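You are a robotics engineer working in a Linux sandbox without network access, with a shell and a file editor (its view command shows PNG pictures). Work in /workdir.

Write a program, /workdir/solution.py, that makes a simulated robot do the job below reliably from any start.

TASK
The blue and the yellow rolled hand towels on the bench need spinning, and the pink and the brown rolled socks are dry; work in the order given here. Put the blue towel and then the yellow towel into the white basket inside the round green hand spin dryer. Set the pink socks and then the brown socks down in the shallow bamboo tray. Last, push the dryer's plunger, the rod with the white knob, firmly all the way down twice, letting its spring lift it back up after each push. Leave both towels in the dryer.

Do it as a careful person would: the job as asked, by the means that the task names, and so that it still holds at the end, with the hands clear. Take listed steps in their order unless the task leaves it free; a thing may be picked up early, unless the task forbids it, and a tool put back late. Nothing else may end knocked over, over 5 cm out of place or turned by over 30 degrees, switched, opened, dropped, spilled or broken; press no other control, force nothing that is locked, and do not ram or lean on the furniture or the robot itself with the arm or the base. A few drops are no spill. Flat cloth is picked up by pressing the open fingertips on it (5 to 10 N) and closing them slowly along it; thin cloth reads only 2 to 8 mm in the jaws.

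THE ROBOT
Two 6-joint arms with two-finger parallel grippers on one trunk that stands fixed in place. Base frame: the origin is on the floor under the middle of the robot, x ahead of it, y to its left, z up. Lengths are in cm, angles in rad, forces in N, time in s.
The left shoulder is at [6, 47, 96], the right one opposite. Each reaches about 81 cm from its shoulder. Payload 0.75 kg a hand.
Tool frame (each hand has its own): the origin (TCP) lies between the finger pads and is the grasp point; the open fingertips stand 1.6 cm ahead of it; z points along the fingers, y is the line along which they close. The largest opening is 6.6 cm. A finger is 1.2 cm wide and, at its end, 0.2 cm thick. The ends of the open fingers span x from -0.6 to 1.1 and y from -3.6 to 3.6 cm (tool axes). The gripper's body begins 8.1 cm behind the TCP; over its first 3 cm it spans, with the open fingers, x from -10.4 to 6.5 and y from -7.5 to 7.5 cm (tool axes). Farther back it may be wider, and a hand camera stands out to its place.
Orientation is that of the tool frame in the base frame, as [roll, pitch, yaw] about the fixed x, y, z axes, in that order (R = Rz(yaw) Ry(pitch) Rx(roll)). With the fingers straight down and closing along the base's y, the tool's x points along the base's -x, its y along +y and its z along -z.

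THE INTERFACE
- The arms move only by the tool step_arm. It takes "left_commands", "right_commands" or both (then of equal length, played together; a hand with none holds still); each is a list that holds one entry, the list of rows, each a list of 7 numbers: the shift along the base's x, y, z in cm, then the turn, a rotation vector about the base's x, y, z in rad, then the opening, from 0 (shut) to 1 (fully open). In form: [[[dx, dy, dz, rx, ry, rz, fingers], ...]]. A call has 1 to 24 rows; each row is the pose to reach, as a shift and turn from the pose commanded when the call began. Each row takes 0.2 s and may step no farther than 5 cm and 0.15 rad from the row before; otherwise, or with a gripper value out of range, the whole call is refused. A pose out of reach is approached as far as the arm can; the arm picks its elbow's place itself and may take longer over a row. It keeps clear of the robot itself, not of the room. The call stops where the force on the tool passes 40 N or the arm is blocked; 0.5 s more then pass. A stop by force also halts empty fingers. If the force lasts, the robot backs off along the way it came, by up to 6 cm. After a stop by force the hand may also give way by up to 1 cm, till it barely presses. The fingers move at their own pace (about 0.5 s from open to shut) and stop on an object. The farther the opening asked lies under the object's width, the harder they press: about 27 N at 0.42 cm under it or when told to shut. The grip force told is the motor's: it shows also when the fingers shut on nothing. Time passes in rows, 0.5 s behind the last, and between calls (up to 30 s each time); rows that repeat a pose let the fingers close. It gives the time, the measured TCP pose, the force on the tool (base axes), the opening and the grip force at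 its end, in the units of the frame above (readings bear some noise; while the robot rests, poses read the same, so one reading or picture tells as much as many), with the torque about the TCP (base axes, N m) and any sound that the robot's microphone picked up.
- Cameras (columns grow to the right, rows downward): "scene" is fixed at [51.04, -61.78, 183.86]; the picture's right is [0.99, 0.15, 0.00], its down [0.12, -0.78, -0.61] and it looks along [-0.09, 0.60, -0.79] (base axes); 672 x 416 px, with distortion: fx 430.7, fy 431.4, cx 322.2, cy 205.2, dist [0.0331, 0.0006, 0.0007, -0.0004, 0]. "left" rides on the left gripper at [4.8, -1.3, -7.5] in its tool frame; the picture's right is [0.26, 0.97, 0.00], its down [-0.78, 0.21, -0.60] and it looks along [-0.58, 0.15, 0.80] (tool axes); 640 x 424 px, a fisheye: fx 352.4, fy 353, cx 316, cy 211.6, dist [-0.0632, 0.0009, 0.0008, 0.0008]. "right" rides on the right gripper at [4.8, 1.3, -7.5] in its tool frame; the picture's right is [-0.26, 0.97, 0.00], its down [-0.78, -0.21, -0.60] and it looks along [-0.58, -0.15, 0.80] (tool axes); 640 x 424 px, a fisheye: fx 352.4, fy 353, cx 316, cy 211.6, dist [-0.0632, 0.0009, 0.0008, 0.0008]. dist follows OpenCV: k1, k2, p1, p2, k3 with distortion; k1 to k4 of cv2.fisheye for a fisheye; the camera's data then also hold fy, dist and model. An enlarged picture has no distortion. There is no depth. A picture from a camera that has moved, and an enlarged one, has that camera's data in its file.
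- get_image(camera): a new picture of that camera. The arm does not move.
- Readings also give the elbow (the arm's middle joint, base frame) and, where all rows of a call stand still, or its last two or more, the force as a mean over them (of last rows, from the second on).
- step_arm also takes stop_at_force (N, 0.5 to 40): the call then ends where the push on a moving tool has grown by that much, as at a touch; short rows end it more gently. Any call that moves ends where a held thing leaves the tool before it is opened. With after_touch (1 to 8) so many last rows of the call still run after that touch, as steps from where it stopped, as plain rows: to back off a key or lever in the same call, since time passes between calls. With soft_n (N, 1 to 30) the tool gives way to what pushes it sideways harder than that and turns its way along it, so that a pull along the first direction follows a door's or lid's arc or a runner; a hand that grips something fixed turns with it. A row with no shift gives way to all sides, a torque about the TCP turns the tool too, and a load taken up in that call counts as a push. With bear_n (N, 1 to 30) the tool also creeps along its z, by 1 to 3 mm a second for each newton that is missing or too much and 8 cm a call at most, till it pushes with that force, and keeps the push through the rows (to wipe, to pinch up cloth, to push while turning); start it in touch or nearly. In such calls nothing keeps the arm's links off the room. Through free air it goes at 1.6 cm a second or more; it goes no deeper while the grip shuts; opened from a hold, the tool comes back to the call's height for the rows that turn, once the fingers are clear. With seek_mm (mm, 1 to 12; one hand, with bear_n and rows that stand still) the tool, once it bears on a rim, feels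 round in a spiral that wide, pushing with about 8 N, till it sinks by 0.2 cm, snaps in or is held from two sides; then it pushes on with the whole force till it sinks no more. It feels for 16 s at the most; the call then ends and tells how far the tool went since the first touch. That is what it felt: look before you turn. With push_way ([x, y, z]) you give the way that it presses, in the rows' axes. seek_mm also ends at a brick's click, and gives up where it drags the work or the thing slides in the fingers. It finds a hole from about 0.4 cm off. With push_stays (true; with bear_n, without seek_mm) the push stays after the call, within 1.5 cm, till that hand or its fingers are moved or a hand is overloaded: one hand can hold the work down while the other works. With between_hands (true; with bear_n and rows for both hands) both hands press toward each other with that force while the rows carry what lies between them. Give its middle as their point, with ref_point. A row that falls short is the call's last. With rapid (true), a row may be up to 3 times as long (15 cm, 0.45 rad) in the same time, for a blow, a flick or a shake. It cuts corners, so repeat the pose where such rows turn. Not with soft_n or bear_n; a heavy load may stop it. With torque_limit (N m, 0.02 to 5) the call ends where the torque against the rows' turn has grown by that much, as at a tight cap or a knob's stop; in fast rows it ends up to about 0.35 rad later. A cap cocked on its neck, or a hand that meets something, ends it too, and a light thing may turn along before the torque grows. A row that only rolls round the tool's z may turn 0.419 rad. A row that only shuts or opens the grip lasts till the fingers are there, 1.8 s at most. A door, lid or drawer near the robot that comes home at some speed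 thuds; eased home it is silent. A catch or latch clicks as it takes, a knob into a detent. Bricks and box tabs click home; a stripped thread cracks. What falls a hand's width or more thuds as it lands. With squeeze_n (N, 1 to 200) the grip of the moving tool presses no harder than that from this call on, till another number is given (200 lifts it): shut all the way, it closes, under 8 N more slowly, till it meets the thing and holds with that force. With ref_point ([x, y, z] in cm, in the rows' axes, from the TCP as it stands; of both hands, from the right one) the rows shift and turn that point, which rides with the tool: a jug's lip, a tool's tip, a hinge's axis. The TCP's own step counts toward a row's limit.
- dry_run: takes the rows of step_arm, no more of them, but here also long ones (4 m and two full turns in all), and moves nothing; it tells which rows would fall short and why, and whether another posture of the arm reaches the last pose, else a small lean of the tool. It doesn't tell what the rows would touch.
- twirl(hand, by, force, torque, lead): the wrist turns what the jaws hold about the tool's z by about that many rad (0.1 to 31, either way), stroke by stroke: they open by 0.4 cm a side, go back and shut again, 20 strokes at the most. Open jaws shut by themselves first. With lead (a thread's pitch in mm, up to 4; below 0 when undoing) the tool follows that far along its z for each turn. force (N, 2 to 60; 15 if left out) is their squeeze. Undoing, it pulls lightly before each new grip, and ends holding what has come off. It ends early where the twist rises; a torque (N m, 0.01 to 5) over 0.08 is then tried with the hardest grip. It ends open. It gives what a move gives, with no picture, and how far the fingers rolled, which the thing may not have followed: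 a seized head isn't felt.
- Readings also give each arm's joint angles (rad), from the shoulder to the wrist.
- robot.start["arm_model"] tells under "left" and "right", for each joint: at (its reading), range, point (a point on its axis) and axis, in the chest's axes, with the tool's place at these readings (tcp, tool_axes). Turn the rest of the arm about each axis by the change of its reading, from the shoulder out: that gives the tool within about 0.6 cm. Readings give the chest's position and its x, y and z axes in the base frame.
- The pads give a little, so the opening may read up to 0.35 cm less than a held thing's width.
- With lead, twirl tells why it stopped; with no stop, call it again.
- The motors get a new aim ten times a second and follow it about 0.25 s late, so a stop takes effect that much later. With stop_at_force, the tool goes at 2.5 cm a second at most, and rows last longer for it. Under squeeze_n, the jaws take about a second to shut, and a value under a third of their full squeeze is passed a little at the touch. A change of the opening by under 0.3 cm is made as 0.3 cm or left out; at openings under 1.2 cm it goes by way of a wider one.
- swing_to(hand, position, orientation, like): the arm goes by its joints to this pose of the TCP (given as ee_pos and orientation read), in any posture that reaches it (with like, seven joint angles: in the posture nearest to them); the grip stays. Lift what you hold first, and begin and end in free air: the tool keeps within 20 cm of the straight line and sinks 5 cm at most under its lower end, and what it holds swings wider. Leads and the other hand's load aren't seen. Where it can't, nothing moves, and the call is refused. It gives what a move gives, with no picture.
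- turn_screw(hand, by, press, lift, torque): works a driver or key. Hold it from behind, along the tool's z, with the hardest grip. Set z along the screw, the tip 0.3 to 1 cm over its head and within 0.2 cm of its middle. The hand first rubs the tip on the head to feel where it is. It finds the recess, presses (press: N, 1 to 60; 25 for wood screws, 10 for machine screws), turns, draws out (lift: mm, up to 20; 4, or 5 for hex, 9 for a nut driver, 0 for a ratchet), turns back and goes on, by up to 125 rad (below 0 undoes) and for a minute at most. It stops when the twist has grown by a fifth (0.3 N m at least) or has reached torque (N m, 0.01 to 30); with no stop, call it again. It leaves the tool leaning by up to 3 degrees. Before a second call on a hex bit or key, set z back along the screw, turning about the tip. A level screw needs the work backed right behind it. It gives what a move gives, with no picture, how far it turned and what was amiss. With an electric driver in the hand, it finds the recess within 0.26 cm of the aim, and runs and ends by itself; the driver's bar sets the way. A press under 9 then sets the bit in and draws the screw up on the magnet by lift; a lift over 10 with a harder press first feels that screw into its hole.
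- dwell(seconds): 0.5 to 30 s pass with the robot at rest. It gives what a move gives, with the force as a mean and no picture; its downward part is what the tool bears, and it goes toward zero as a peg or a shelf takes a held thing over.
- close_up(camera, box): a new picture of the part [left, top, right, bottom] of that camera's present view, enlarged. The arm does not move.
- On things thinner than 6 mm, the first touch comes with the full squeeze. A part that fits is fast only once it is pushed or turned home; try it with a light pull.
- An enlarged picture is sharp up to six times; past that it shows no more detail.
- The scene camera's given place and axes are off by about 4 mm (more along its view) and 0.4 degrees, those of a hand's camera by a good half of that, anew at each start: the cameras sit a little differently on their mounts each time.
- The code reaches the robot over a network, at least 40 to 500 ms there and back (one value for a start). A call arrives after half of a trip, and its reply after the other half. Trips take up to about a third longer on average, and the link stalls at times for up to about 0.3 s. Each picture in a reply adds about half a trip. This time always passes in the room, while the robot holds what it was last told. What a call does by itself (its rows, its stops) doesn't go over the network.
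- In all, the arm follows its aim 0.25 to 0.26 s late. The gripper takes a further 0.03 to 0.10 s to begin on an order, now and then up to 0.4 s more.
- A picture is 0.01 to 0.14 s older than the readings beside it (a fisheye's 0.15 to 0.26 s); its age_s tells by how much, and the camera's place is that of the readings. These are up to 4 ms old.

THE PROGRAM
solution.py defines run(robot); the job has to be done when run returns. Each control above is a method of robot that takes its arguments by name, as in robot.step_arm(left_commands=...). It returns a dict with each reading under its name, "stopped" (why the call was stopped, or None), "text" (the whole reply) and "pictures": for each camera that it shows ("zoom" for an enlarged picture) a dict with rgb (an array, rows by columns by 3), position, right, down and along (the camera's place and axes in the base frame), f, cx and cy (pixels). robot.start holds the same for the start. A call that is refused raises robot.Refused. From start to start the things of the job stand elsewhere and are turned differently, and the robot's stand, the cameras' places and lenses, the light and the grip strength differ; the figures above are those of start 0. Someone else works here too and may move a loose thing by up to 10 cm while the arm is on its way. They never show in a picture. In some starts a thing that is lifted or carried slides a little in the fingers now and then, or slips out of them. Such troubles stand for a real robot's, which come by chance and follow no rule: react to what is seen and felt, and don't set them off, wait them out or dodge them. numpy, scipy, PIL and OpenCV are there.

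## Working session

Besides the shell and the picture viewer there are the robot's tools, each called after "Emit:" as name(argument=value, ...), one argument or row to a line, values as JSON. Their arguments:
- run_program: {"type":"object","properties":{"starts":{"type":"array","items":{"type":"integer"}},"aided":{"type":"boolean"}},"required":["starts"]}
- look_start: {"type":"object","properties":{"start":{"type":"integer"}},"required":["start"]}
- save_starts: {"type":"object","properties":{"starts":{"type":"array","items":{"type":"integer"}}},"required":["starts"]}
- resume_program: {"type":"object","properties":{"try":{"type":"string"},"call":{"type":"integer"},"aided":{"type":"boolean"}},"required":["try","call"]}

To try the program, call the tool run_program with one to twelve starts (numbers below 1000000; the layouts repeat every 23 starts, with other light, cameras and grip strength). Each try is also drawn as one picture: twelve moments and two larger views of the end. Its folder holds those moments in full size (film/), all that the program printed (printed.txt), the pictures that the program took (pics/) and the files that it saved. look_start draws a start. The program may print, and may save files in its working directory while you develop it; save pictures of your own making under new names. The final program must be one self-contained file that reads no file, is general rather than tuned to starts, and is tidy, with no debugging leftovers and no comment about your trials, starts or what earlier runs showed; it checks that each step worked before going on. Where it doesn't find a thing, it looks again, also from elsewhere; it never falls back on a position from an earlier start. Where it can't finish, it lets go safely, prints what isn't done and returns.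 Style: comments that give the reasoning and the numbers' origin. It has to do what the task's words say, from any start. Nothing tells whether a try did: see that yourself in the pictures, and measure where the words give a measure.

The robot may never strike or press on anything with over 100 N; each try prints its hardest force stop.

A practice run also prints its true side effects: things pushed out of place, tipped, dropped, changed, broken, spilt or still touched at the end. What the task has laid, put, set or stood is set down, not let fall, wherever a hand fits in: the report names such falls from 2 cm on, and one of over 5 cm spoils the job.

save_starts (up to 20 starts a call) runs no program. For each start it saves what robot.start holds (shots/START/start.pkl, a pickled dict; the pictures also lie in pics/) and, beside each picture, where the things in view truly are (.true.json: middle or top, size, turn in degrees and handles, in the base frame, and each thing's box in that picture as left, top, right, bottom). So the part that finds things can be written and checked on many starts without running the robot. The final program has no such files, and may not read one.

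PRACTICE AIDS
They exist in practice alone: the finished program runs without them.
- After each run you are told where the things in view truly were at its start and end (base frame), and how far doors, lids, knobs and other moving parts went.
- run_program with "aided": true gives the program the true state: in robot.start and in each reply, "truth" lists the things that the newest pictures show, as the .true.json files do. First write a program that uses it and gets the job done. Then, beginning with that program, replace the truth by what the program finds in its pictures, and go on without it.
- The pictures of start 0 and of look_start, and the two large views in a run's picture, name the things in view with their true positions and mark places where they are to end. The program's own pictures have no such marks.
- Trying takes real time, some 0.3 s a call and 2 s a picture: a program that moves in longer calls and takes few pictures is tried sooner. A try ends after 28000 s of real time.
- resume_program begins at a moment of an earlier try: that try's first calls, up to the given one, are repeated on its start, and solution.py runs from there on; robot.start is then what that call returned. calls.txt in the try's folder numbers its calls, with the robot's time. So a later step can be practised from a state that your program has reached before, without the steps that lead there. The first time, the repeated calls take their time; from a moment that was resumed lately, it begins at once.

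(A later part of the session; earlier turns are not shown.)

Emit:
run_program(
  starts=[85,86,80,92,76],
  aided=true,
)

```text
start 85: the program ran to its end; ended at 225 s after 128 calls; force stops 1, the hardest at 40 N; side effects: none; picture: runs/026_start85/film.png
truly, at the start (base frame, cm): rolled hand towel middle [44.2, 11.7, 87.1], turned -3.0 degrees; hand spin dryer middle [55.5, -16.3, 95.0], turned -90.0 degrees; rolled hand towel middle [62.5, 11.0, 87.1], turned -88.0 degrees; rolled sock pair middle [51.5, 28.7, 87.7], turned 66.0 degrees; bamboo tray top [67.0, 30.0, 85.4], turned -90.0 degrees; rolled sock pair middle [47.0, 39.5, 87.7], turned -172.0 degrees; spinner plunger middle [55.5, -31.5, 105.5], slid to -0.0 (shut 0.0, open 7.0)
truly, at the end (base frame, cm): hand spin dryer middle [55.7, -16.3, 95.0], turned -89.0 degrees; rolled hand towel middle [53.8, -9.8, 92.1]; rolled sock pair middle [51.5, 28.7, 87.7], turned 66.0 degrees; bamboo tray top [67.0, 30.0, 85.4], turned -90.0 degrees; rolled sock pair middle [47.0, 39.5, 87.7], turned -172.0 degrees; spinner plunger middle [55.9, -31.5, 105.5], slid to -0.0 (shut 0.0, open 7.0)
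truly, parts that move: spinner plunger slides from 0 (shut) to 70 (open) mm: -0 at the start, -0 to 70 on the way, -0 at the end; hand spinner basket turns from 0 (shut) to 360 (open) degrees: -0 at the start, -8.8 to 37673.4 on the way, 37673.4 at the end; ultrasonic cleaner start button slides from 0 (shut) to 3 (open) mm: -0 at the start, -0 to -0 on the way, -0 at the end; hot towel cabinet switch turns from -10 (shut) to 10 (open) degrees: -10 at the start, -10 to -10 on the way, -10 at the end; hot towel cabinet door turns from 0 (shut) to 100 (open) degrees: 0 at the start, 0 to 0 on the way, 0 at the end
[26] shift? False 6.083825229452742
[47] shift? False 3.3583722097451307
[127] unsure set()
[128] Done.

start 86: the program ran to its end; ended at 333 s after 141 calls; force stops 0; side effects: none; picture: runs/026_start86/film.png
truly, at the start (base frame, cm): rolled hand towel middle [55.4, 16.7, 87.1], turned -81.0 degrees; hand spin dryer middle [52.8, -14.7, 95.0], turned -86.0 degrees; rolled hand towel middle [71.7, 24.8, 87.1], turned 107.0 degrees; rolled sock pair middle [57.4, 25.3, 87.7], turned -86.0 degrees; bamboo tray top [67.0, 40.0, 85.4], turned -90.0 degrees; rolled sock pair middle [48.0, 42.1, 87.7], turned 136.0 degrees; spinner plunger middle [54.0, -29.8, 105.5], slid to -0.0 (shut 0.0, open 7.0); wristwatch middle [55.0, -65.0, 85.5], turned 0.0 degrees
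truly, at the end (base frame, cm): rolled hand towel middle [51.3, -18.4, 92.1]; hand spin dryer middle [52.8, -14.7, 95.0], turned -85.0 degrees; rolled hand towel middle [53.9, -8.3, 92.1]; rolled sock pair middle [56.3, 24.4, 87.7], turned -132.0 degrees; bamboo tray top [67.0, 40.0, 85.4], turned -90.0 degrees; rolled sock pair middle [48.0, 42.1, 87.7], turned 136.0 degrees; spinner plunger middle [54.0, -29.8, 105.5], slid to -0.0 (shut 0.0, open 7.0); wristwatch middle [55.0, -65.0, 85.5], turned 0.0 degrees
truly, parts that move: spinner plunger slides from 0 (shut) to 70 (open) mm: -0 at the start, -0 to 70 on the way, -0 at the end; hand spinner basket turns from 0 (shut) to 360 (open) degrees: -0 at the start, -2.6 to 41724.9 on the way, 41724.9 at the end; hot towel cabinet switch turns from -10 (shut) to 10 (open) degrees: -10 at the start, -10 to -10 on the way, -10 at the end; hot towel cabinet door turns from 0 (shut) to 100 (open) degrees: 0 at the start, 0 to 0 on the way, 0 at the end; ultrasonic cleaner start button slides from 0 (shut) to 3 (open) mm: -0 at the start, -0 to -0 on the way, -0 at the end; ultrasonic cleaner lid turns from 0 (shut) to 105 (open) degrees: -0 at the start, -0 to -0 on the way, -0 at the end
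[44] shift? False 5.603191527403947
[62] shift? False 1.1266085258228997
[84] deliver yellow: the yellow roll is no longer there
[140] unsure set()
[141] Done.

start 80: the program ran to its end; ended at 277 s after 141 calls; force stops 1, the hardest at 40 N; side effects: none; picture: runs/026_start80/film.png
truly, at the start (base frame, cm): rolled hand towel middle [42.2, 16.7, 87.1], turned 83.0 degrees; hand spin dryer middle [45.5, -6.3, 95.0], turned -90.0 degrees; rolled hand towel middle [69.7, 21.2, 87.1], turned -16.0 degrees; rolled sock pair middle [39.0, 31.6, 87.7], turned 140.0 degrees; bamboo tray top [57.0, 40.0, 85.4], turned -90.0 degrees; rolled sock pair middle [36.9, 43.2, 87.7], turned 116.0 degrees; spinner plunger middle [45.5, -21.5, 105.5], slid to -0.0 (shut 0.0, open 7.0); wristwatch middle [45.0, -65.0, 85.5], turned 0.0 degrees
truly, at the end (base frame, cm): hand spin dryer middle [45.5, -6.3, 95.0], turned -90.0 degrees; rolled hand towel middle [47.4, -10.2, 92.1]; rolled sock pair middle [39.0, 31.6, 87.7], turned 140.0 degrees; bamboo tray top [57.0, 40.0, 85.4], turned -90.0 degrees; rolled sock pair middle [36.9, 43.2, 87.7], turned 116.0 degrees; spinner plunger middle [45.5, -21.5, 105.5], slid to -0.0 (shut 0.0, open 7.0); wristwatch middle [45.0, -65.0, 85.5], turned 0.0 degrees
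truly, parts that move: spinner plunger slides from 0 (shut) to 70 (open) mm: -0 at the start, -0 to 70 on the way, -0 at the end; hand spinner basket turns from 0 (shut) to 360 (open) degrees: -0 at the start, -1.3 to 41064 on the way, 41064 at the end; hot towel cabinet door turns from 0 (shut) to 100 (open) degrees: 0 at the start, 0 to 0 on the way, 0 at the end; hot towel cabinet switch turns from -10 (shut) to 10 (open) degrees: -10 at the start, -10 to -10 on the way, -10 at the end; ultrasonic cleaner start button slides from 0 (shut) to 3 (open) mm: -0 at the start, -0 to -0 on the way, -0 at the end; ultrasonic cleaner lid turns from 0 (shut) to 105 (open) degrees: -0 at the start, -0 to -0 on the way, -0 at the end
[12] deliver blue: the blue roll lies otherwise than planned
[50] shift? True 9.200486681435669
[68] shift? False 0.9864646847267522
[140] unsure set()
[141] Done.

start 92: the program ran to its end; ended at 298 s after 147 calls; force stops 1, the hardest at 40 N; side effects: none; picture: runs/026_start92/film.png
truly, at the start (base frame, cm): rolled hand towel middle [43.8, 12.2, 87.1], turned 3.0 degrees; hand spin dryer middle [55.5, -16.3, 95.0], turned -90.0 degrees; rolled hand towel middle [59.7, 10.9, 87.1], turned -126.0 degrees; rolled sock pair middle [53.3, 22.9, 87.7], turned -75.0 degrees; bamboo tray top [67.0, 30.0, 85.4], turned -90.0 degrees; rolled sock pair middle [52.7, 31.5, 87.7], turned -88.0 degrees; spinner plunger middle [55.5, -31.5, 105.5], slid to -0.0 (shut 0.0, open 7.0)
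truly, at the end (base frame, cm): rolled hand towel middle [59.0, -18.9, 92.1]; hand spin dryer middle [55.5, -16.3, 95.0], turned -90.0 degrees; rolled hand towel middle [51.0, -12.4, 92.1]; rolled sock pair middle [53.3, 22.9, 87.7], turned -75.0 degrees; bamboo tray top [67.0, 30.0, 85.4], turned -90.0 degrees; rolled sock pair middle [52.7, 31.5, 87.7], turned -88.0 degrees; spinner plunger middle [55.6, -31.5, 105.5], slid to -0.0 (shut 0.0, open 7.0)
truly, parts that move: spinner plunger slides from 0 (shut) to 70 (open) mm: -0 at the start, -0 to 70 on the way, -0 at the end; hand spinner basket turns from 0 (shut) to 360 (open) degrees: -0 at the start, -4.5 to 36614.8 on the way, 36614.8 at the end; ultrasonic cleaner start button slides from 0 (shut) to 3 (open) mm: -0 at the start, -0 to -0 on the way, -0 at the end; hot towel cabinet switch turns from -10 (shut) to 10 (open) degrees: -10 at the start, -10 to -10 on the way, -10 at the end; hot towel cabinet door turns from 0 (shut) to 100 (open) degrees: 0 at the start, 0 to 0 on the way, 0 at the end
[11] deliver blue: stopped in row 1 (right hand): the force on the tool passed its limit at 40 N (the readings are from after the stop); the commanded pose is now the measured
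[13] the blue roll isn't in the fingers
[14] deliver blue: stopped in row 6 (right hand): the held thing left the tool; the commanded pose is now the measured one
[56] shift? True 11.621416232147114
[75] shift? False 2.4064559504631333
[146] unsure set()
[147] Done.

start 76: the program ran to its end; ended at 208 s after 115 calls; force stops 2, the hardest at 40 N; side effects: none; picture: runs/026_start76/film.png
truly, at the start (base frame, cm): rolled hand towel middle [42.2, -0.1, 87.1], turned 135.0 degrees; hand spin dryer middle [45.5, -26.3, 95.0], turned -90.0 degrees; rolled hand towel middle [57.1, 4.4, 87.1], turned 82.0 degrees; rolled sock pair middle [38.0, 19.8, 87.7], turned -89.0 degrees; bamboo tray top [57.0, 20.0, 85.4], turned -90.0 degrees; rolled sock pair middle [37.5, 30.6, 87.7], turned -41.0 degrees; spinner plunger middle [45.5, -41.5, 105.5], slid to -0.0 (shut 0.0, open 7.0); hand spinner basket middle [45.5, -25.0, 94.7], turned to -0.0 degrees (shut 0.0, open 360.0)
truly, at the end (base frame, cm): rolled hand towel middle [48.9, -29.0, 92.1]; hand spin dryer middle [45.5, -26.3, 95.0], turned -90.0 degrees; rolled hand towel middle [40.5, -22.4, 92.1]; rolled sock pair middle [38.0, 19.8, 87.7], turned -89.0 degrees; bamboo tray top [57.0, 20.0, 85.4], turned -90.0 degrees; rolled sock pair middle [37.5, 30.6, 87.7], turned -41.0 degrees; spinner plunger middle [45.5, -41.5, 105.5], slid to -0.0 (shut 0.0, open 7.0); hand spinner basket middle [45.5, -25.0, 94.7], turned to 41029.5 degrees (shut 0.0, open 360.0)
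truly, parts that move: spinner plunger slides from 0 (shut) to 70 (open) mm: -0 at the start, -0 to 70 on the way, -0 at the end; hand spinner basket turns from 0 (shut) to 360 (open) degrees: -0 at the start, -0 to 41029.5 on the way, 41029.5 at the end; hot towel cabinet switch turns from -10 (shut) to 10 (open) degrees: -10 at the start, -10 to -10 on the way, -10 at the end; ultrasonic cleaner start button slides from 0 (shut) to 3 (open) mm: -0 at the start, -0 to -0 on the way, -0 at the end; hot towel cabinet door turns from 0 (shut) to 100 (open) degrees: 0 at the start, 0 to 0 on the way, 0 at the end; ultrasonic cleaner lid turns from 0 (shut) to 105 (open) degrees: -0 at the start, -0 to -0 on the way, -0 at the end
[23] shift? False 7.418356045249639
[41] shift? False 2.154352458872945
[114] unsure set()
[115] Done.
```

```bash
cd /workdir; ls; ls dev dev/src; wc -l dev/src/*; cat dev/build.sh
```

```text
dev
pics
runs
shots
solution.py
start0
dev:
a.png
build.sh
col.py
col2.py
col3.pkl
col3.py
col4.py
col5.py
col5_0.pkl
col5_1.pkl
col6.py
col7.py
col8.py
ed.py
exp_pump.py
lib0.py
load.py
m.py
m0.png
m1.png
m2.png
m3.png
mont.py
o1.txt
o2.txt
o3.txt
o_new.pkl
o_newA.pkl
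o_newB.pkl
o_old.pkl
o_oldA.pkl
o_oldB.pkl
o_pl0.pkl
o_pl1.pkl
o_tray.pkl
old
old_find_roll.py
ov1.py
p2.py
p3.py
p4.py
r.py
rec.py
show.py
src
src_v1_airhandover
src_v2
src_v3
src_v4
src_v5
src_v6
t
t1.py
t10.py
t11.py
t12.py
t13.py
t14.py
t15.py
t16.py
t17.py
t18.py
t19.py
t2.py
t20.py
t21.py
t22.py
t23.py
t24.py
t25.py
t26.py
t27.py
t28.py
t29.py
t3.py
t30.py
t31.py
t32.py
t33.py
t34.py
t35.py
t36.py
t37.py
t38.py
t39.py
t4.py
t40.py
t41.py
t42.py
t43.py
t44.py
t45.py
t46.py
t47.py
t48.py
t49.py
t5.py
t6.py
t7.py
t8.py
t9.py
tail.py
tail_pump.py
tds.py
tr.py
v.py

dev/src:
00_head.py
10_picture.py
20_find.py
30_model.py
40_plan.py
50_arm.py
60_job.py
  123 dev/src/00_head.py
  138 dev/src/10_picture.py
  262 dev/src/20_find.py
  154 dev/src/30_model.py
  313 dev/src/40_plan.py
  154 dev/src/50_arm.py
  620 dev/src/60_job.py
 1764 total
#!/bin/bash
cd /workdir/dev; cat src/*.py > ../solution.py; [ "$1" = dev ] && cat tail.py >> ../solution.py; python3 -c "import ast;ast.parse(open('../solution.py').read())"; wc -l ../solution.py
```

```bash
cd /workdir/dev; cat src/00_head.py src/10_picture.py src/20_find.py
```

```text
"""Load a hand spin dryer with two towels, put two sock rolls in a tray, and pump the dryer twice.

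Lengths are in cm, forces in N, and angles in rad unless a name or comment says degrees.
"""
from collections import namedtuple
from types import SimpleNamespace

import cv2
import numpy as np
from scipy.optimize import least_squares
from scipy.spatial.transform import Rotation

UP = np.array([0.0, 0.0, 1.0])

# The things of the job, as measured in enlarged pictures.
BENCH_Z = 85.0
TUB_RADIUS, TUB_FOOT_RADIUS, TUB_TOP = 13.0, 12.5, 105.0
BASKET_RADIUS, BASKET_TOP = 11.0, 103.0
BASKET_FLOOR_RADIUS, BASKET_FLOOR = 10.0, 90.2
PLUNGER_OFFSET, PLUNGER_TRAVEL = 16.5, 7.0      # from the tub's axis; from rest to its stop
KNOB_RADIUS, KNOB_THICKNESS, KNOB_TOP = 3.0, 2.0, 107.5
HOUSING_HALF, HOUSING_TOP = 3.5, 97.5           # the green block that carries the plunger
TRAY_HALF, TRAY_FLOOR, TRAY_TOP = np.array([10.0, 7.5]), 85.4, 86.8
TOWELS, SOCKS = ("blue", "yellow"), ("pink", "brown")
ROLL_SIZE = {"blue": (2.1, 6.25), "yellow": (2.1, 6.25),     # radius, half length
             "pink": (2.75, 4.25), "brown": (2.75, 4.25)}


def unit(v):
    return v / np.linalg.norm(v, axis=-1, keepdims=True)


def heading(angle):
    """The level unit vector at this angle from the base's x."""
    angle = np.asarray(angle, float)
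    return np.stack([np.cos(angle), np.sin(angle), np.zeros_like(angle)], -1)


def bearing(v):
    return np.arctan2(v[..., 1], v[..., 0])


def turn(rotation_vector):
    return Rotation.from_rotvec(rotation_vector).as_matrix()


def turn_between(start, end):
    """The rotation vector, in base axes, that takes one orientation to another."""
    return Rotation.from_matrix(end @ np.swapaxes(start, -1, -2)).as_rotvec()


def about(axis, angle):
    """Rotation matrices about the x (0), y (1) or z (2) axis, for an array of angles."""
    angle = np.asarray(angle, float)
    i, j = (axis + 1) % 3, (axis + 2) % 3
    m = np.zeros(angle.shape + (3, 3))
    m[..., axis, axis] = 1
    m[..., i, i] = m[..., j, j] = np.cos(angle)
    m[..., j, i] = np.sin(angle)
    m[..., i, j] = -np.sin(angle)
    return m


class Cylinder:
    """A roll, the tub or the knob; `foot` is the radius at the end that the axis points away from."""

    def __init__(self, centre, axis, radius, half, foot=None):
        self.centre, self.axis = np.array(centre, float), unit(np.array(axis, float))
        self.radius, self.half = radius, half
        self.foot = radius if foot is None else foot

    def moved(self, centre, axis=None):
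        return Cylinder(centre, self.axis if axis is None else axis, self.radius, self.half, self.foot)

    def core(self):
        """Five points along the axis, well within the body."""
        return self.centre + np.outer(np.linspace(-1, 1, 5), (self.half - 1.5) * self.axis)

    def ray_gap(self, origin, rays):
        """How far each ray passes outside (+) or inside (-) the outline.

        A convex body is the meet of its tangent planes, so this is the largest distance
        to a tangent plane among those that run parallel to the ray.
        """
        cos = rays @ self.axis
        along = self.axis - cos[:, None] * rays
        sin = np.maximum(np.linalg.norm(along, axis=1), 1e-6)
        along /= sin[:, None]
        offset = origin - self.centre
        u, v = along @ offset, np.abs(np.cross(rays, along) @ offset)
        phi = np.linspace(0, np.pi, 37)
        axial = sin[:, None] * np.cos(phi)
        radial = np.sqrt(1 - np.minimum(axial ** 2, 1))
        support = np.maximum(self.half * axial + self.radius * radial,
                             -self.half * axial + self.foot * radial)
        return (u[:, None] * np.cos(phi) + v[:, None] * np.sin(phi) - support).max(1)

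    def distance(self, points):
        """Signed distance of points from the surface."""
        offset = points - self.centre
        along = offset @ self.axis
        across = np.sqrt(np.maximum((offset ** 2).sum(-1) - along ** 2, 0))
        return corner_distance(across - self.radius, np.abs(along) - self.half)


def corner_distance(a, b):
    """Signed distance from a body, given the distances from two of its faces that meet squarely."""
    return np.hypot(np.maximum(a, 0), np.maximum(b, 0)) + np.minimum(np.maximum(a, b), 0)


def lying_roll(colour, xy, angle, floor=BENCH_Z):
    radius, half = ROLL_SIZE[colour]
    return Cylinder([xy[0], xy[1], floor + radius], heading(angle), radius, half)


def standing_tub(xy):
    return Cylinder([xy[0], xy[1], (TUB_TOP + BENCH_Z) / 2], UP, TUB_RADIUS,
                    (TUB_TOP - BENCH_Z) / 2, TUB_FOOT_RADIUS)


def raised_knob(xy):
    return Cylinder([xy[0], xy[1], KNOB_TOP - KNOB_THICKNESS / 2], UP, KNOB_RADIUS, KNOB_THICKNESS / 2 - 0.2)


# ---------------------------------------------------------------- pictures

# The bench in neutral light: red, and green and blue as shares of it (hue 33 degrees, saturation 0.38).
WOOD_TONE = (0.6, 0.829, 0.62)


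class Picture:
    """A camera picture with its geometry and its pixels sorted by colour."""

    def __init__(self, data, tones):
        self.rgb = np.asarray(data["rgb"])
        self.size = np.array(self.rgb.shape[1::-1])
        self.origin = np.array(data["position"], float)
        self.axes = np.array([data["right"], data["down"], data["along"]], float).T
        self.focal = np.array([data["f"], data.get("fy", data["f"])])
        self.middle = np.array([data["cx"], data["cy"]])
        self.fisheye = data.get("model") == "fisheye"
        self.dist = np.array(data.get("dist", np.zeros(4)), float)
        self.masks = colour_masks(self.rgb, tones)

    def _distort(self, r):
        k = self.dist if self.fisheye else self.dist[:2]
        return r * (1 + sum(c * r ** (2 * n + 2) for n, c in enumerate(k)))

    def project(self, points):
        local = (np.asarray(points, float) - self.origin) @ self.axes
        off_axis = np.maximum(np.hypot(local[..., 0], local[..., 1]), 1e-9)
        r = np.minimum(np.arctan2(off_axis, local[..., 2]), 1.5)
        r = self._distort(r if self.fisheye else np.minimum(np.tan(r), 2.0))
        return self.middle + self.focal * local[..., :2] * (r / off_axis)[..., None]

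    def rays(self, pixels):
        flat = (np.asarray(pixels, float) - self.middle) / self.focal
        seen = np.maximum(np.linalg.norm(flat, axis=-1, keepdims=True), 1e-9)
        r = seen
        for _ in range(8):
            r = r * seen / self._distort(r)
        angle = r if self.fisheye else np.arctan(r)
        return np.concatenate([flat / seen * np.sin(angle), np.cos(angle)], -1) @ self.axes.T

    def on_level(self, pixels, z):
        rays = self.rays(pixels)
        return self.origin + rays * (z - self.origin[2]) / np.minimum(rays[..., 2:], -1e-3)

    def sample(self, image, points, outside=0):
        """The image's values where these points show."""
        pixels = np.round(self.project(points)).astype(int)
        inside = ((pixels >= 0) & (pixels < self.size)).all(-1)
        pixels = np.clip(pixels, 0, self.size - 1)
        return np.where(inside, image[pixels[..., 1], pixels[..., 0]], outside)

    def any_of(self, names):
        return np.any([self.masks[name] for name in names], axis=0)

    def hide_fingers(self, position, axes, width):
        """The glossy fingers mirror the colours near them, so they are blanked by their known shape."""
        corners = np.array([[x, y, z] for x0, x1, thick, z in ((-0.2, 0.9, 0.2, 1.6), (-1.7, 2.0, 1.3, -2.2),
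                                                               (-2.7, 3.0, 2.2, -5.0), (-2.7, 2.8, 2.2, -6.6))
                            for x in (x0, x1) for y in (width / 2, width / 2 + thick)])
        covered = np.zeros(self.rgb.shape[:2], np.uint8)
        for sign in (1, -1):
            pixels = self.project(position + (corners * [1, sign, 1]) @ axes.T)
            cv2.fillConvexPoly(covered, cv2.convexHull(np.round(pixels).astype(np.int32)), 1)
        covered = cv2.dilate(covered, np.ones((17, 17), np.uint8)) > 0
        self.masks = {name: mask | covered if name == "black" else mask & ~covered
                      for name, mask in self.masks.items()}

    def shift(self, pivot, offset, twist):
        """Turn the camera about a point and then move it."""
        self.origin = pivot + offset + turn(twist) @ (self.origin - pivot)
        self.axes = turn(twist) @ self.axes

    def blobs(self, colour, least=25):
        """The patches of a colour, largest first, each as a mask and its middle pixel."""
        count, labels, stats, middles = cv2.connectedComponentsWithStats(self.masks[colour].astype(np.uint8))
        order = sorted(range(1, count), key=lambda n: -stats[n, cv2.CC_STAT_AREA])
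        return [(labels == n, middles[n]) for n in order[:25] if stats[n, cv2.CC_STAT_AREA] >= least]

    def outline(self, mask, hiders, inside, count=100):
        """Rays through the mask's edges that face away from the pixel `inside`,
        except where the picture's frame or a hider makes that edge."""
        contours, _ = cv2.findContours(mask.astype(np.uint8), cv2.RETR_EXTERNAL, cv2.CHAIN_APPROX_NONE)
        if not contours:
            return np.zeros((0, 3))
        edge = np.concatenate(contours)[:, 0]
        hidden = self.any_of(hiders).astype(np.uint8)
        hidden[[0, -1]] = hidden[:, [0, -1]] = 1
        hidden = cv2.dilate(hidden, np.ones((9, 9), np.uint8))
        beyond = np.round(edge + 4 * unit(edge - inside + 1e-6)).astype(int).clip(0, self.size - 1)
        edge = edge[(hidden[edge[:, 1], edge[:, 0]] == 0) & ~mask[beyond[:, 1], beyond[:, 0]]]
        return self.rays(edge[::len(edge) // count + 1])


def colour_masks(rgb, tones):
    """Sort the pixels by hue, after using the bench's wood to take out the camera's colour cast.

    `tones` gathers the wood's colour from all of this camera's pictures, since one that is full of shade
    or of a warmly lit wall would mislead.
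    """
    image = cv2.GaussianBlur(rgb.astype(np.float32) / 255, (0, 0), 1.0)
    hue, sat, value = cv2.split(cv2.cvtColor(image, cv2.COLOR_RGB2HSV))
    wood = (hue > 24) & (hue < 44) & (sat > 0.25) & (sat < 0.55) & (value > 0.35) & (value < 0.97)
    if wood.mean() > 0.02:
        red, green, blue = np.median(image[wood], axis=0)
        tones.append((red, green / red, blue / red))
    level, green, blue = np.median(tones or [WOOD_TONE], axis=0)
    image *= np.float32([1, WOOD_TONE[1] / green, WOOD_TONE[2] / blue])
    hue, sat, value = cv2.split(cv2.cvtColor(image, cv2.COLOR_RGB2HSV))
    hue = (hue + 60) % 360 - 60                 # degrees; keeps pink in one piece
    chroma, value = sat * value / level, value / level
    # In shade, wood and brown wool both grow more saturated and turn by some degrees toward yellow.
    warm = hue - 15 * (sat - 0.4)
    coloured = chroma > 0.08
    # The yellow towel keeps a hue of 44 degrees and more; wood comes up to that in deep shade only.
    yellowish = (hue > 41.5 + 12 * np.maximum(0.9 - value, 0)) & (hue < 65)
    masks = {
        "green": coloured & (hue > 68) & (hue < 135) & (sat > 0.42),
        "blue": coloured & (hue > 182) & (hue < 235) & (sat > 0.33),
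        "pink": coloured & (hue > -45) & (hue < 5) & (sat > 0.2) & (value > 0.3),
        "yellow": yellowish & (sat > 0.26) & (value > 0.3 + np.maximum(0.6 - sat, 0) * 1.8),
        "brown": coloured & (warm > 8) & (warm < 26) & (sat > 0.25) & (chroma > 0.11) & (value < 1.0),
        "wood": (warm > 27) & (warm < 41) & ~yellowish & (sat > 0.2) & (value > 0.4),
        "white": (sat < 0.2) & (value > 0.7),
        "black": (value < 0.4) & (chroma < 0.1),
    }
    # Opening removes the thin fringes where two other colours blend.
    masks = {name: morph(mask, cv2.MORPH_OPEN, 5) for name, mask in masks.items()}
    # Closing bridges the shaded spiral in the yellow towel's end, which has the colour of wood.
    masks["yellow"] = morph(masks["yellow"], cv2.MORPH_CLOSE, 11)
    masks["wood"] &= ~masks["yellow"]
    return masks


def morph(mask, operation, size):
    kernel = cv2.getStructuringElement(cv2.MORPH_ELLIPSE, (size, size))
    return cv2.morphologyEx(mask.astype(np.uint8), operation, kernel) > 0


# ---------------------------------------------------------------- finding things

# The part of the bench that the arms can reach: least and greatest x and y.
WORK_AREA = np.array([[18.0, -65.0], [80.0, 60.0]])
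HIDERS = ("black", "green", *ROLL_SIZE)       # the colours of what may hide the bench: arms, tub and rolls


def in_work_area(point):
    return bool(((point[:2] > WORK_AREA[0]) & (point[:2] < WORK_AREA[1])).all())


def soften(residuals, scale):
    """Cauchy's loss in the form of a residual: what lies far beyond `scale` hardly pulls any more."""
    return scale * np.sign(residuals) * np.sqrt(np.log1p((residuals / scale) ** 2))


def robust_fit(residuals, guess, scales):
    """Least squares that trusts far-off points less from one scale to the next; gives the values and the cost."""
    for scale in scales:
        result = least_squares(residuals, guess, args=(scale,), max_nfev=25)
        guess = result.x
    return guess, result.cost


def hiders_of(colour):
    """What may stand in front of a thing and cut its outline short."""
    return ["black"] if colour == "green" else [other for other in HIDERS if other != colour]


def outline_shares(picture, body, mask):
    """Of the body's outline: the share that shows the mask, and the share that shows bare bench.
    Third, the share of the mask that spills over the outline; fourth, the share of wood in a band around it."""
    toward = unit(body.centre - picture.origin)
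    first = unit(np.cross(toward, [0.1, 0.7, 0.7]))
    grid = np.linspace(-1.4, 1.4, 44) * np.hypot(body.radius, body.half)
    points = (body.centre + grid[:, None, None] * first + grid[:, None] * np.cross(toward, first)).reshape(-1, 3)
    gaps = body.ray_gap(picture.origin, unit(points - picture.origin))
    inside, around = points[gaps < -0.25], points[(gaps > 1) & (gaps < 3)]
    if not len(inside):
        return 0.0, 1.0, 1.0, 0.0
    pixels = np.argwhere(mask)[:, ::-1]
    spill = body.ray_gap(picture.origin, picture.rays(pixels[::len(pixels) // 300 + 1])) > 0.5
    wood = picture.masks["wood"]
    shown = picture.sample(~picture.any_of(HIDERS), around)
    return (picture.sample(mask, inside).mean(), picture.sample(wood, inside).mean(), spill.mean(),
            (picture.sample(wood, around).sum() + 1) / (shown.sum() + 1))


def tub_outline(picture, tub, within):
    inside = picture.project(tub.centre + UP * tub.half / 2)
    # Green also shows in specks through the basket's holes.
    patches = sum((mask for mask, _ in picture.blobs("green", 300)), np.zeros_like(picture.masks["green"]))
    rays = picture.outline(patches, hiders_of("green"), inside, 500)
    return rays[np.abs(tub.ray_gap(picture.origin, rays)) < within]


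def find_tub(picture):
    """The upright cylinder whose outline best fits a green patch, and the share of that outline that is met."""
    best, best_share = None, 0.25
    for mask, middle in picture.blobs("green", 500)[:4]:
        for height in (TUB_TOP, (TUB_TOP + BENCH_Z) / 2):
            tub = standing_tub(picture.on_level(middle, height))
            for within, scales in ((12, (4, 1.5)), (3, (1, 0.3))):
                rays = tub_outline(picture, tub, within)
                if len(rays) < 30 or not in_work_area(tub.centre):
                    break
                tub = standing_tub(robust_fit(lambda p, s: soften(standing_tub(p).ray_gap(picture.origin, rays), s),
                                              tub.centre[:2], scales)[0])
            else:
                # The share is counted in sectors around the line of sight.
                met = picture.project(picture.origin + tub_outline(picture, tub, 0.5)) - picture.project(tub.centre)
                share = len(np.unique(np.floor(bearing(met) / np.pi * 18))) / 36
                seen, bare, _, _ = outline_shares(picture, tub, picture.masks["green"])
                if share > best_share and seen > 0.15 and bare < 0.1:
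                    best, best_share = tub, share
    return best, best_share


def knob_agreement(picture, tops):
    """For each place of the knob's top, 0 to 1: is there an even white disc with an edge all round?"""
    image = cv2.GaussianBlur(picture.rgb.astype(np.float32), (0, 0), 1.0)
    spokes = heading(np.arange(32) * np.pi / 16)
    # Seen aslant, the far half of the outline is the knob's upper edge and the near half its lower one.
    sight = unit(tops - picture.origin)
    rim = KNOB_RADIUS * spokes + 0.7 * np.clip(4 * sight @ spokes.T, -1, 1)[..., None] * UP
    middles = tops[:, None] - UP * KNOB_THICKNESS / 2

    def colours(scale):
        return np.stack([picture.sample(image[..., c], middles + scale * rim) for c in range(3)], -1)

    white = picture.sample(picture.masks["white"], middles + 0.75 * rim)
    shown = picture.sample(~picture.masks["black"], middles + 1.2 * rim)
    edge = np.minimum(np.abs(colours(0.85) - colours(1.15)).max(-1) / 30, 1)
    uneven = np.median(np.abs(colours(0.3) - colours(0.55)).max(-1), axis=1)
    return (white * shown * edge).sum(1) / np.maximum(shown.sum(1), 20) / (1 + (uneven / 12) ** 2)


def peak(places, scores, band=0.1):
    """The middle of the plateau at the top of the scores."""
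    return np.average(places, axis=0, weights=np.maximum(scores - scores.max() + band, 0))


def plunger_agreement(picture, tub, angles):
    """For each bearing from the tub's axis, -2 to 2: how well knob and housing are seen there.

    The housing's points speak for it where they are green, against it where they show something else,
    and not at all where they are hidden. The knob counts less, since other things are white too.
    """
    feet = np.append(tub.centre[:2], 0) + PLUNGER_OFFSET * heading(angles)
    block = np.array([[a, b, z] for a in (-2, 0, 2) for b in (-2.5, 0, 2.5) for z in (87, 90, 93, HOUSING_TOP - 1.5)])
    points = (feet[:, None] + block @ np.swapaxes(about(2, angles), 1, 2)).reshape(-1, 3)
    votes = picture.sample(picture.masks["green"] - 2.0 * ~picture.any_of(HIDERS), points)
    # Knob and rod hide the housing from above, and the tub does so from the far side.
    knobs = np.repeat(feet + UP * KNOB_TOP, len(block), axis=0) - picture.origin
    rays = unit(points - picture.origin)
    votes[(tub.ray_gap(picture.origin, rays) < 0.8) | (np.linalg.norm(np.cross(knobs, rays), axis=1) < KNOB_RADIUS + 1)] = 0
    return knob_agreement(picture, feet + UP * KNOB_TOP) ** 2 + votes.reshape(len(angles), -1).mean(1)


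def floor_under(picture, pixel, tub):
    """The floor that a roll at this pixel lies on: the basket's if it shows through the tub's mouth."""
    at_rim = picture.on_level(pixel, TUB_TOP)
    inside = picture.origin[2] > TUB_TOP and np.linalg.norm((at_rim - tub.centre)[:2]) < TUB_RADIUS
    return BASKET_FLOOR if inside else BENCH_Z


class Sighting:
    """A roll in one picture: where it lies, the rays through its outline, the share of it in view,
    and how much in the picture speaks against it."""

    def __init__(self, roll, rays, share, misfit):
        self.roll, self.rays, self.share, self.misfit = roll, rays, share, misfit
        self.clear = share > 0.6        # with less in view, its place along its axis is unsure


def fit_roll(picture, colour, mask, rays, floor, start):
    """The lying roll that best fits an outline, searched from `start` (x, y and bearing)."""
    def residuals(p, scale):
        # The faint pull toward the start only settles what hidden ends leave open.
        gaps = lying_roll(colour, p, p[2], floor).ray_gap(picture.origin, rays)
        return np.append(soften(gaps, scale), 0.03 * (p - start)[:2])

    p, cost = robust_fit(residuals, start, (1.0, 0.2))
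    roll = lying_roll(colour, p, p[2], floor)
    seen, bare, spill, wood_around = outline_shares(picture, roll, mask)
    misfit = 1.5 * bare + 2 * spill + 3 * cost / len(rays)
    # Cloths and boxes at the back have like colours, but don't lie on bare wood.
    if floor == BENCH_Z:
        misfit += 4 * max(0.3 - wood_around, 0)
    return Sighting(roll, rays, seen, misfit)


def find_roll(picture, colour, tub, expected=None):
    """The lying roll whose outline best fits a patch of this colour, or None."""
    best, best_score = None, 0.1
    for mask, middle in picture.blobs(colour, 60):
        floor = floor_under(picture, middle, tub)
        guess = picture.on_level(middle, floor + ROLL_SIZE[colour][0])
        # A roll shows 55 square cm at most; the rest allows for a nearer end and for the lens.
        area = mask.sum() * np.linalg.norm(guess - picture.origin) ** 2 / picture.focal.prod()
        starts = [(*guess[:2], angle) for angle in np.arange(4) * np.pi / 4 if in_work_area(guess) and 5 < area < 110]
        # Seen from close by and end on, it looks larger still, so the expected place is tried regardless.
        if expected is not None and (starts or expected.ray_gap(picture.origin, picture.rays([middle]))[0] < 0):
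            starts.insert(0, (*expected.centre[:2], bearing(expected.axis)))
        rays = picture.outline(mask, hiders_of(colour), middle) if starts else []
        if len(rays) < 15:
            continue
        fits = [fit_roll(picture, colour, mask, rays, floor, start) for start in starts]
        # For one patch, what counts most is that nothing contradicts the fit; the first wins a close call.
        seen = min(fits, key=lambda fit: fit.misfit - 0.2 * fit.share - 0.02 * (fit is fits[0]))
        if seen.share - seen.misfit > best_score:
            best, best_score = seen, seen.share - seen.misfit
    return best


def outline_residuals(body, origin, rays, scale):
    """An outline's misfit in standard deviations: a colour edge is good to about 1.5 pixels,
    and its points err alike, so together they count as twelve."""
    sigma = 0.04 + 0.004 * np.linalg.norm(body.centre - origin)
    return soften(body.ray_gap(origin, rays) / sigma, scale) * np.sqrt(12 / max(len(rays), 40))


def register(picture, pivot, tub, rolls, sightings, doubt):
    """How a hand's camera has to be moved and turned about `pivot` for its picture to fit the known things.

    `doubt` holds the standard deviations of that. The height is left as read, since a picture tells it
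    less well than the joints do. The sighted rolls are fitted along with it and returned; one that is
    far from its known place counts as moved and stops serving as a mark.
    """
    names = list(sightings)
    tub_rays = tub_outline(picture, tub, 1.0 + 40 * doubt.turn)

    def placed(p):
        return {name: sightings[name].roll.moved(sightings[name].roll.centre + [x, y, 0],
                                                 about(2, angle) @ sightings[name].roll.axis)
                for name, (x, y, angle) in zip(names, p[5:].reshape(-1, 3))}

    def residuals(p, scale):
        rotation = turn(p[2:5])
        origin = pivot + [*p[:2], 0] + rotation @ (picture.origin - pivot)
        parts = [p[:2] / doubt.shift, p[2:5] / doubt.turn, 0.02 * p[5:]]
        if len(tub_rays) > 20:
            parts.append(outline_residuals(tub, origin, tub_rays @ rotation.T, scale))
        for name, roll in placed(p).items():
            parts.append(outline_residuals(roll, origin, sightings[name].rays @ rotation.T, scale))
            if name in rolls:
                parts.append(soften((roll.centre - rolls[name].centre)[:2] / 0.5, scale))
                parts.append(soften(np.cross(roll.axis, rolls[name].axis)[2:] / 0.05, scale))
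        return np.concatenate(parts)

    p, _ = robust_fit(residuals, np.zeros(5 + 3 * len(names)), (10, 3, 1))
    return np.append(p[:2], 0), p[2:5], placed(p)


def find_tray(picture, middle, span):
    """The tray's x, y and angle within a square of the bench, and the evidence for it (8 at most).

    The tray has the bench's colour, but its rim is a thin bright line between shaded walls. The picture
    is laid flat at the rim's height and a rectangle slid over it. Each half of each side speaks for it
    if its line stands out more than the bench's grain, against it if less, and not at all if hidden.
    """
    step, grain = 0.2, 0.075
    line = np.arange(-span, span + step / 2, step)
    pixels = picture.project(np.stack(np.meshgrid(line + middle[0], line + middle[1], TRAY_TOP), -1)[:, :, 0])
    grey, wood, clear = (
        cv2.remap(image.astype(np.float32), pixels.astype(np.float32), None, cv2.INTER_LINEAR)
        for image in (np.log(picture.rgb.mean(2) + 10), picture.masks["wood"], ~picture.any_of(HIDERS)))
    clear = cv2.erode(np.floor(clear + 0.01), np.ones((7, 7), np.uint8))
    half = np.round((TRAY_HALF - 0.2) / step).astype(int)

    def best_at(angle):
        warp = cv2.getRotationMatrix2D(((len(line) - 1) / 2,) * 2, np.degrees(angle), 1)
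        image, floor, shown = (cv2.warpAffine(flat, warp, flat.shape) for flat in (grey, wood, clear))
        score = 0
        for axis in (0, 1):
            length = half[axis] - 4             # leaves out the rounded corner
            along = (1, length) if axis else (length, 1)
            ridge = np.clip(image - (np.roll(image, 2, axis) + np.roll(image, -2, axis)) / 2, -0.4, 0.4)
            share = cv2.blur(shown, along)
            contrast = cv2.blur(ridge * shown, along) / np.maximum(share, 0.05)
            # A hand's picture may put a side 0.4 cm off.
            contrast = cv2.dilate(contrast, np.ones((1, 5) if axis else (5, 1), np.uint8))
            evidence = share * np.log(np.clip(contrast / grain, 0.2, np.e))
            score += sum(np.roll(evidence, (side * half[1 - axis], end * length // 2), (axis, 1 - axis))
                         for side in (1, -1) for end in (1, -1))
        score[cv2.blur(floor, tuple(2 * half)) < 0.3] = 0
        score[:half[1]] = score[-half[1]:] = score[:, :half[0]] = score[:, -half[0]:] = 0
        row, column = np.unravel_index(cv2.GaussianBlur(score, (0, 0), 1.5).argmax(), score.shape)
        return score[row, column], angle, middle[:2] + about(2, angle)[:2, :2] @ [line[column], line[row]]

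    rough = max((best_at(angle) for angle in np.radians(np.arange(0, 180, 3.0))), key=lambda fit: fit[0])[1]
    scores, angles, places = zip(*(best_at(rough + angle) for angle in np.radians(np.arange(-4, 4.1))))
    return np.append(places[np.argmax(scores)], peak(np.array(angles), np.array(scores), 0.3)), max(scores)


def find_front(picture, tub, tray):
    """The x at which the wood ends toward the robot. Where that doesn't show, it is the least
    that the tub needs to stand on the bench."""
    xs = tub.centre[0] - np.arange(9, 20, 0.5)
    lines = np.stack(np.meshgrid(xs, np.linspace(tub.centre[1], tray[1] + 8, 50), BENCH_Z), -1)[:, :, 0]
    return xs[np.argmin(picture.sample(picture.masks["wood"], lines).sum(0) > 3)]
```

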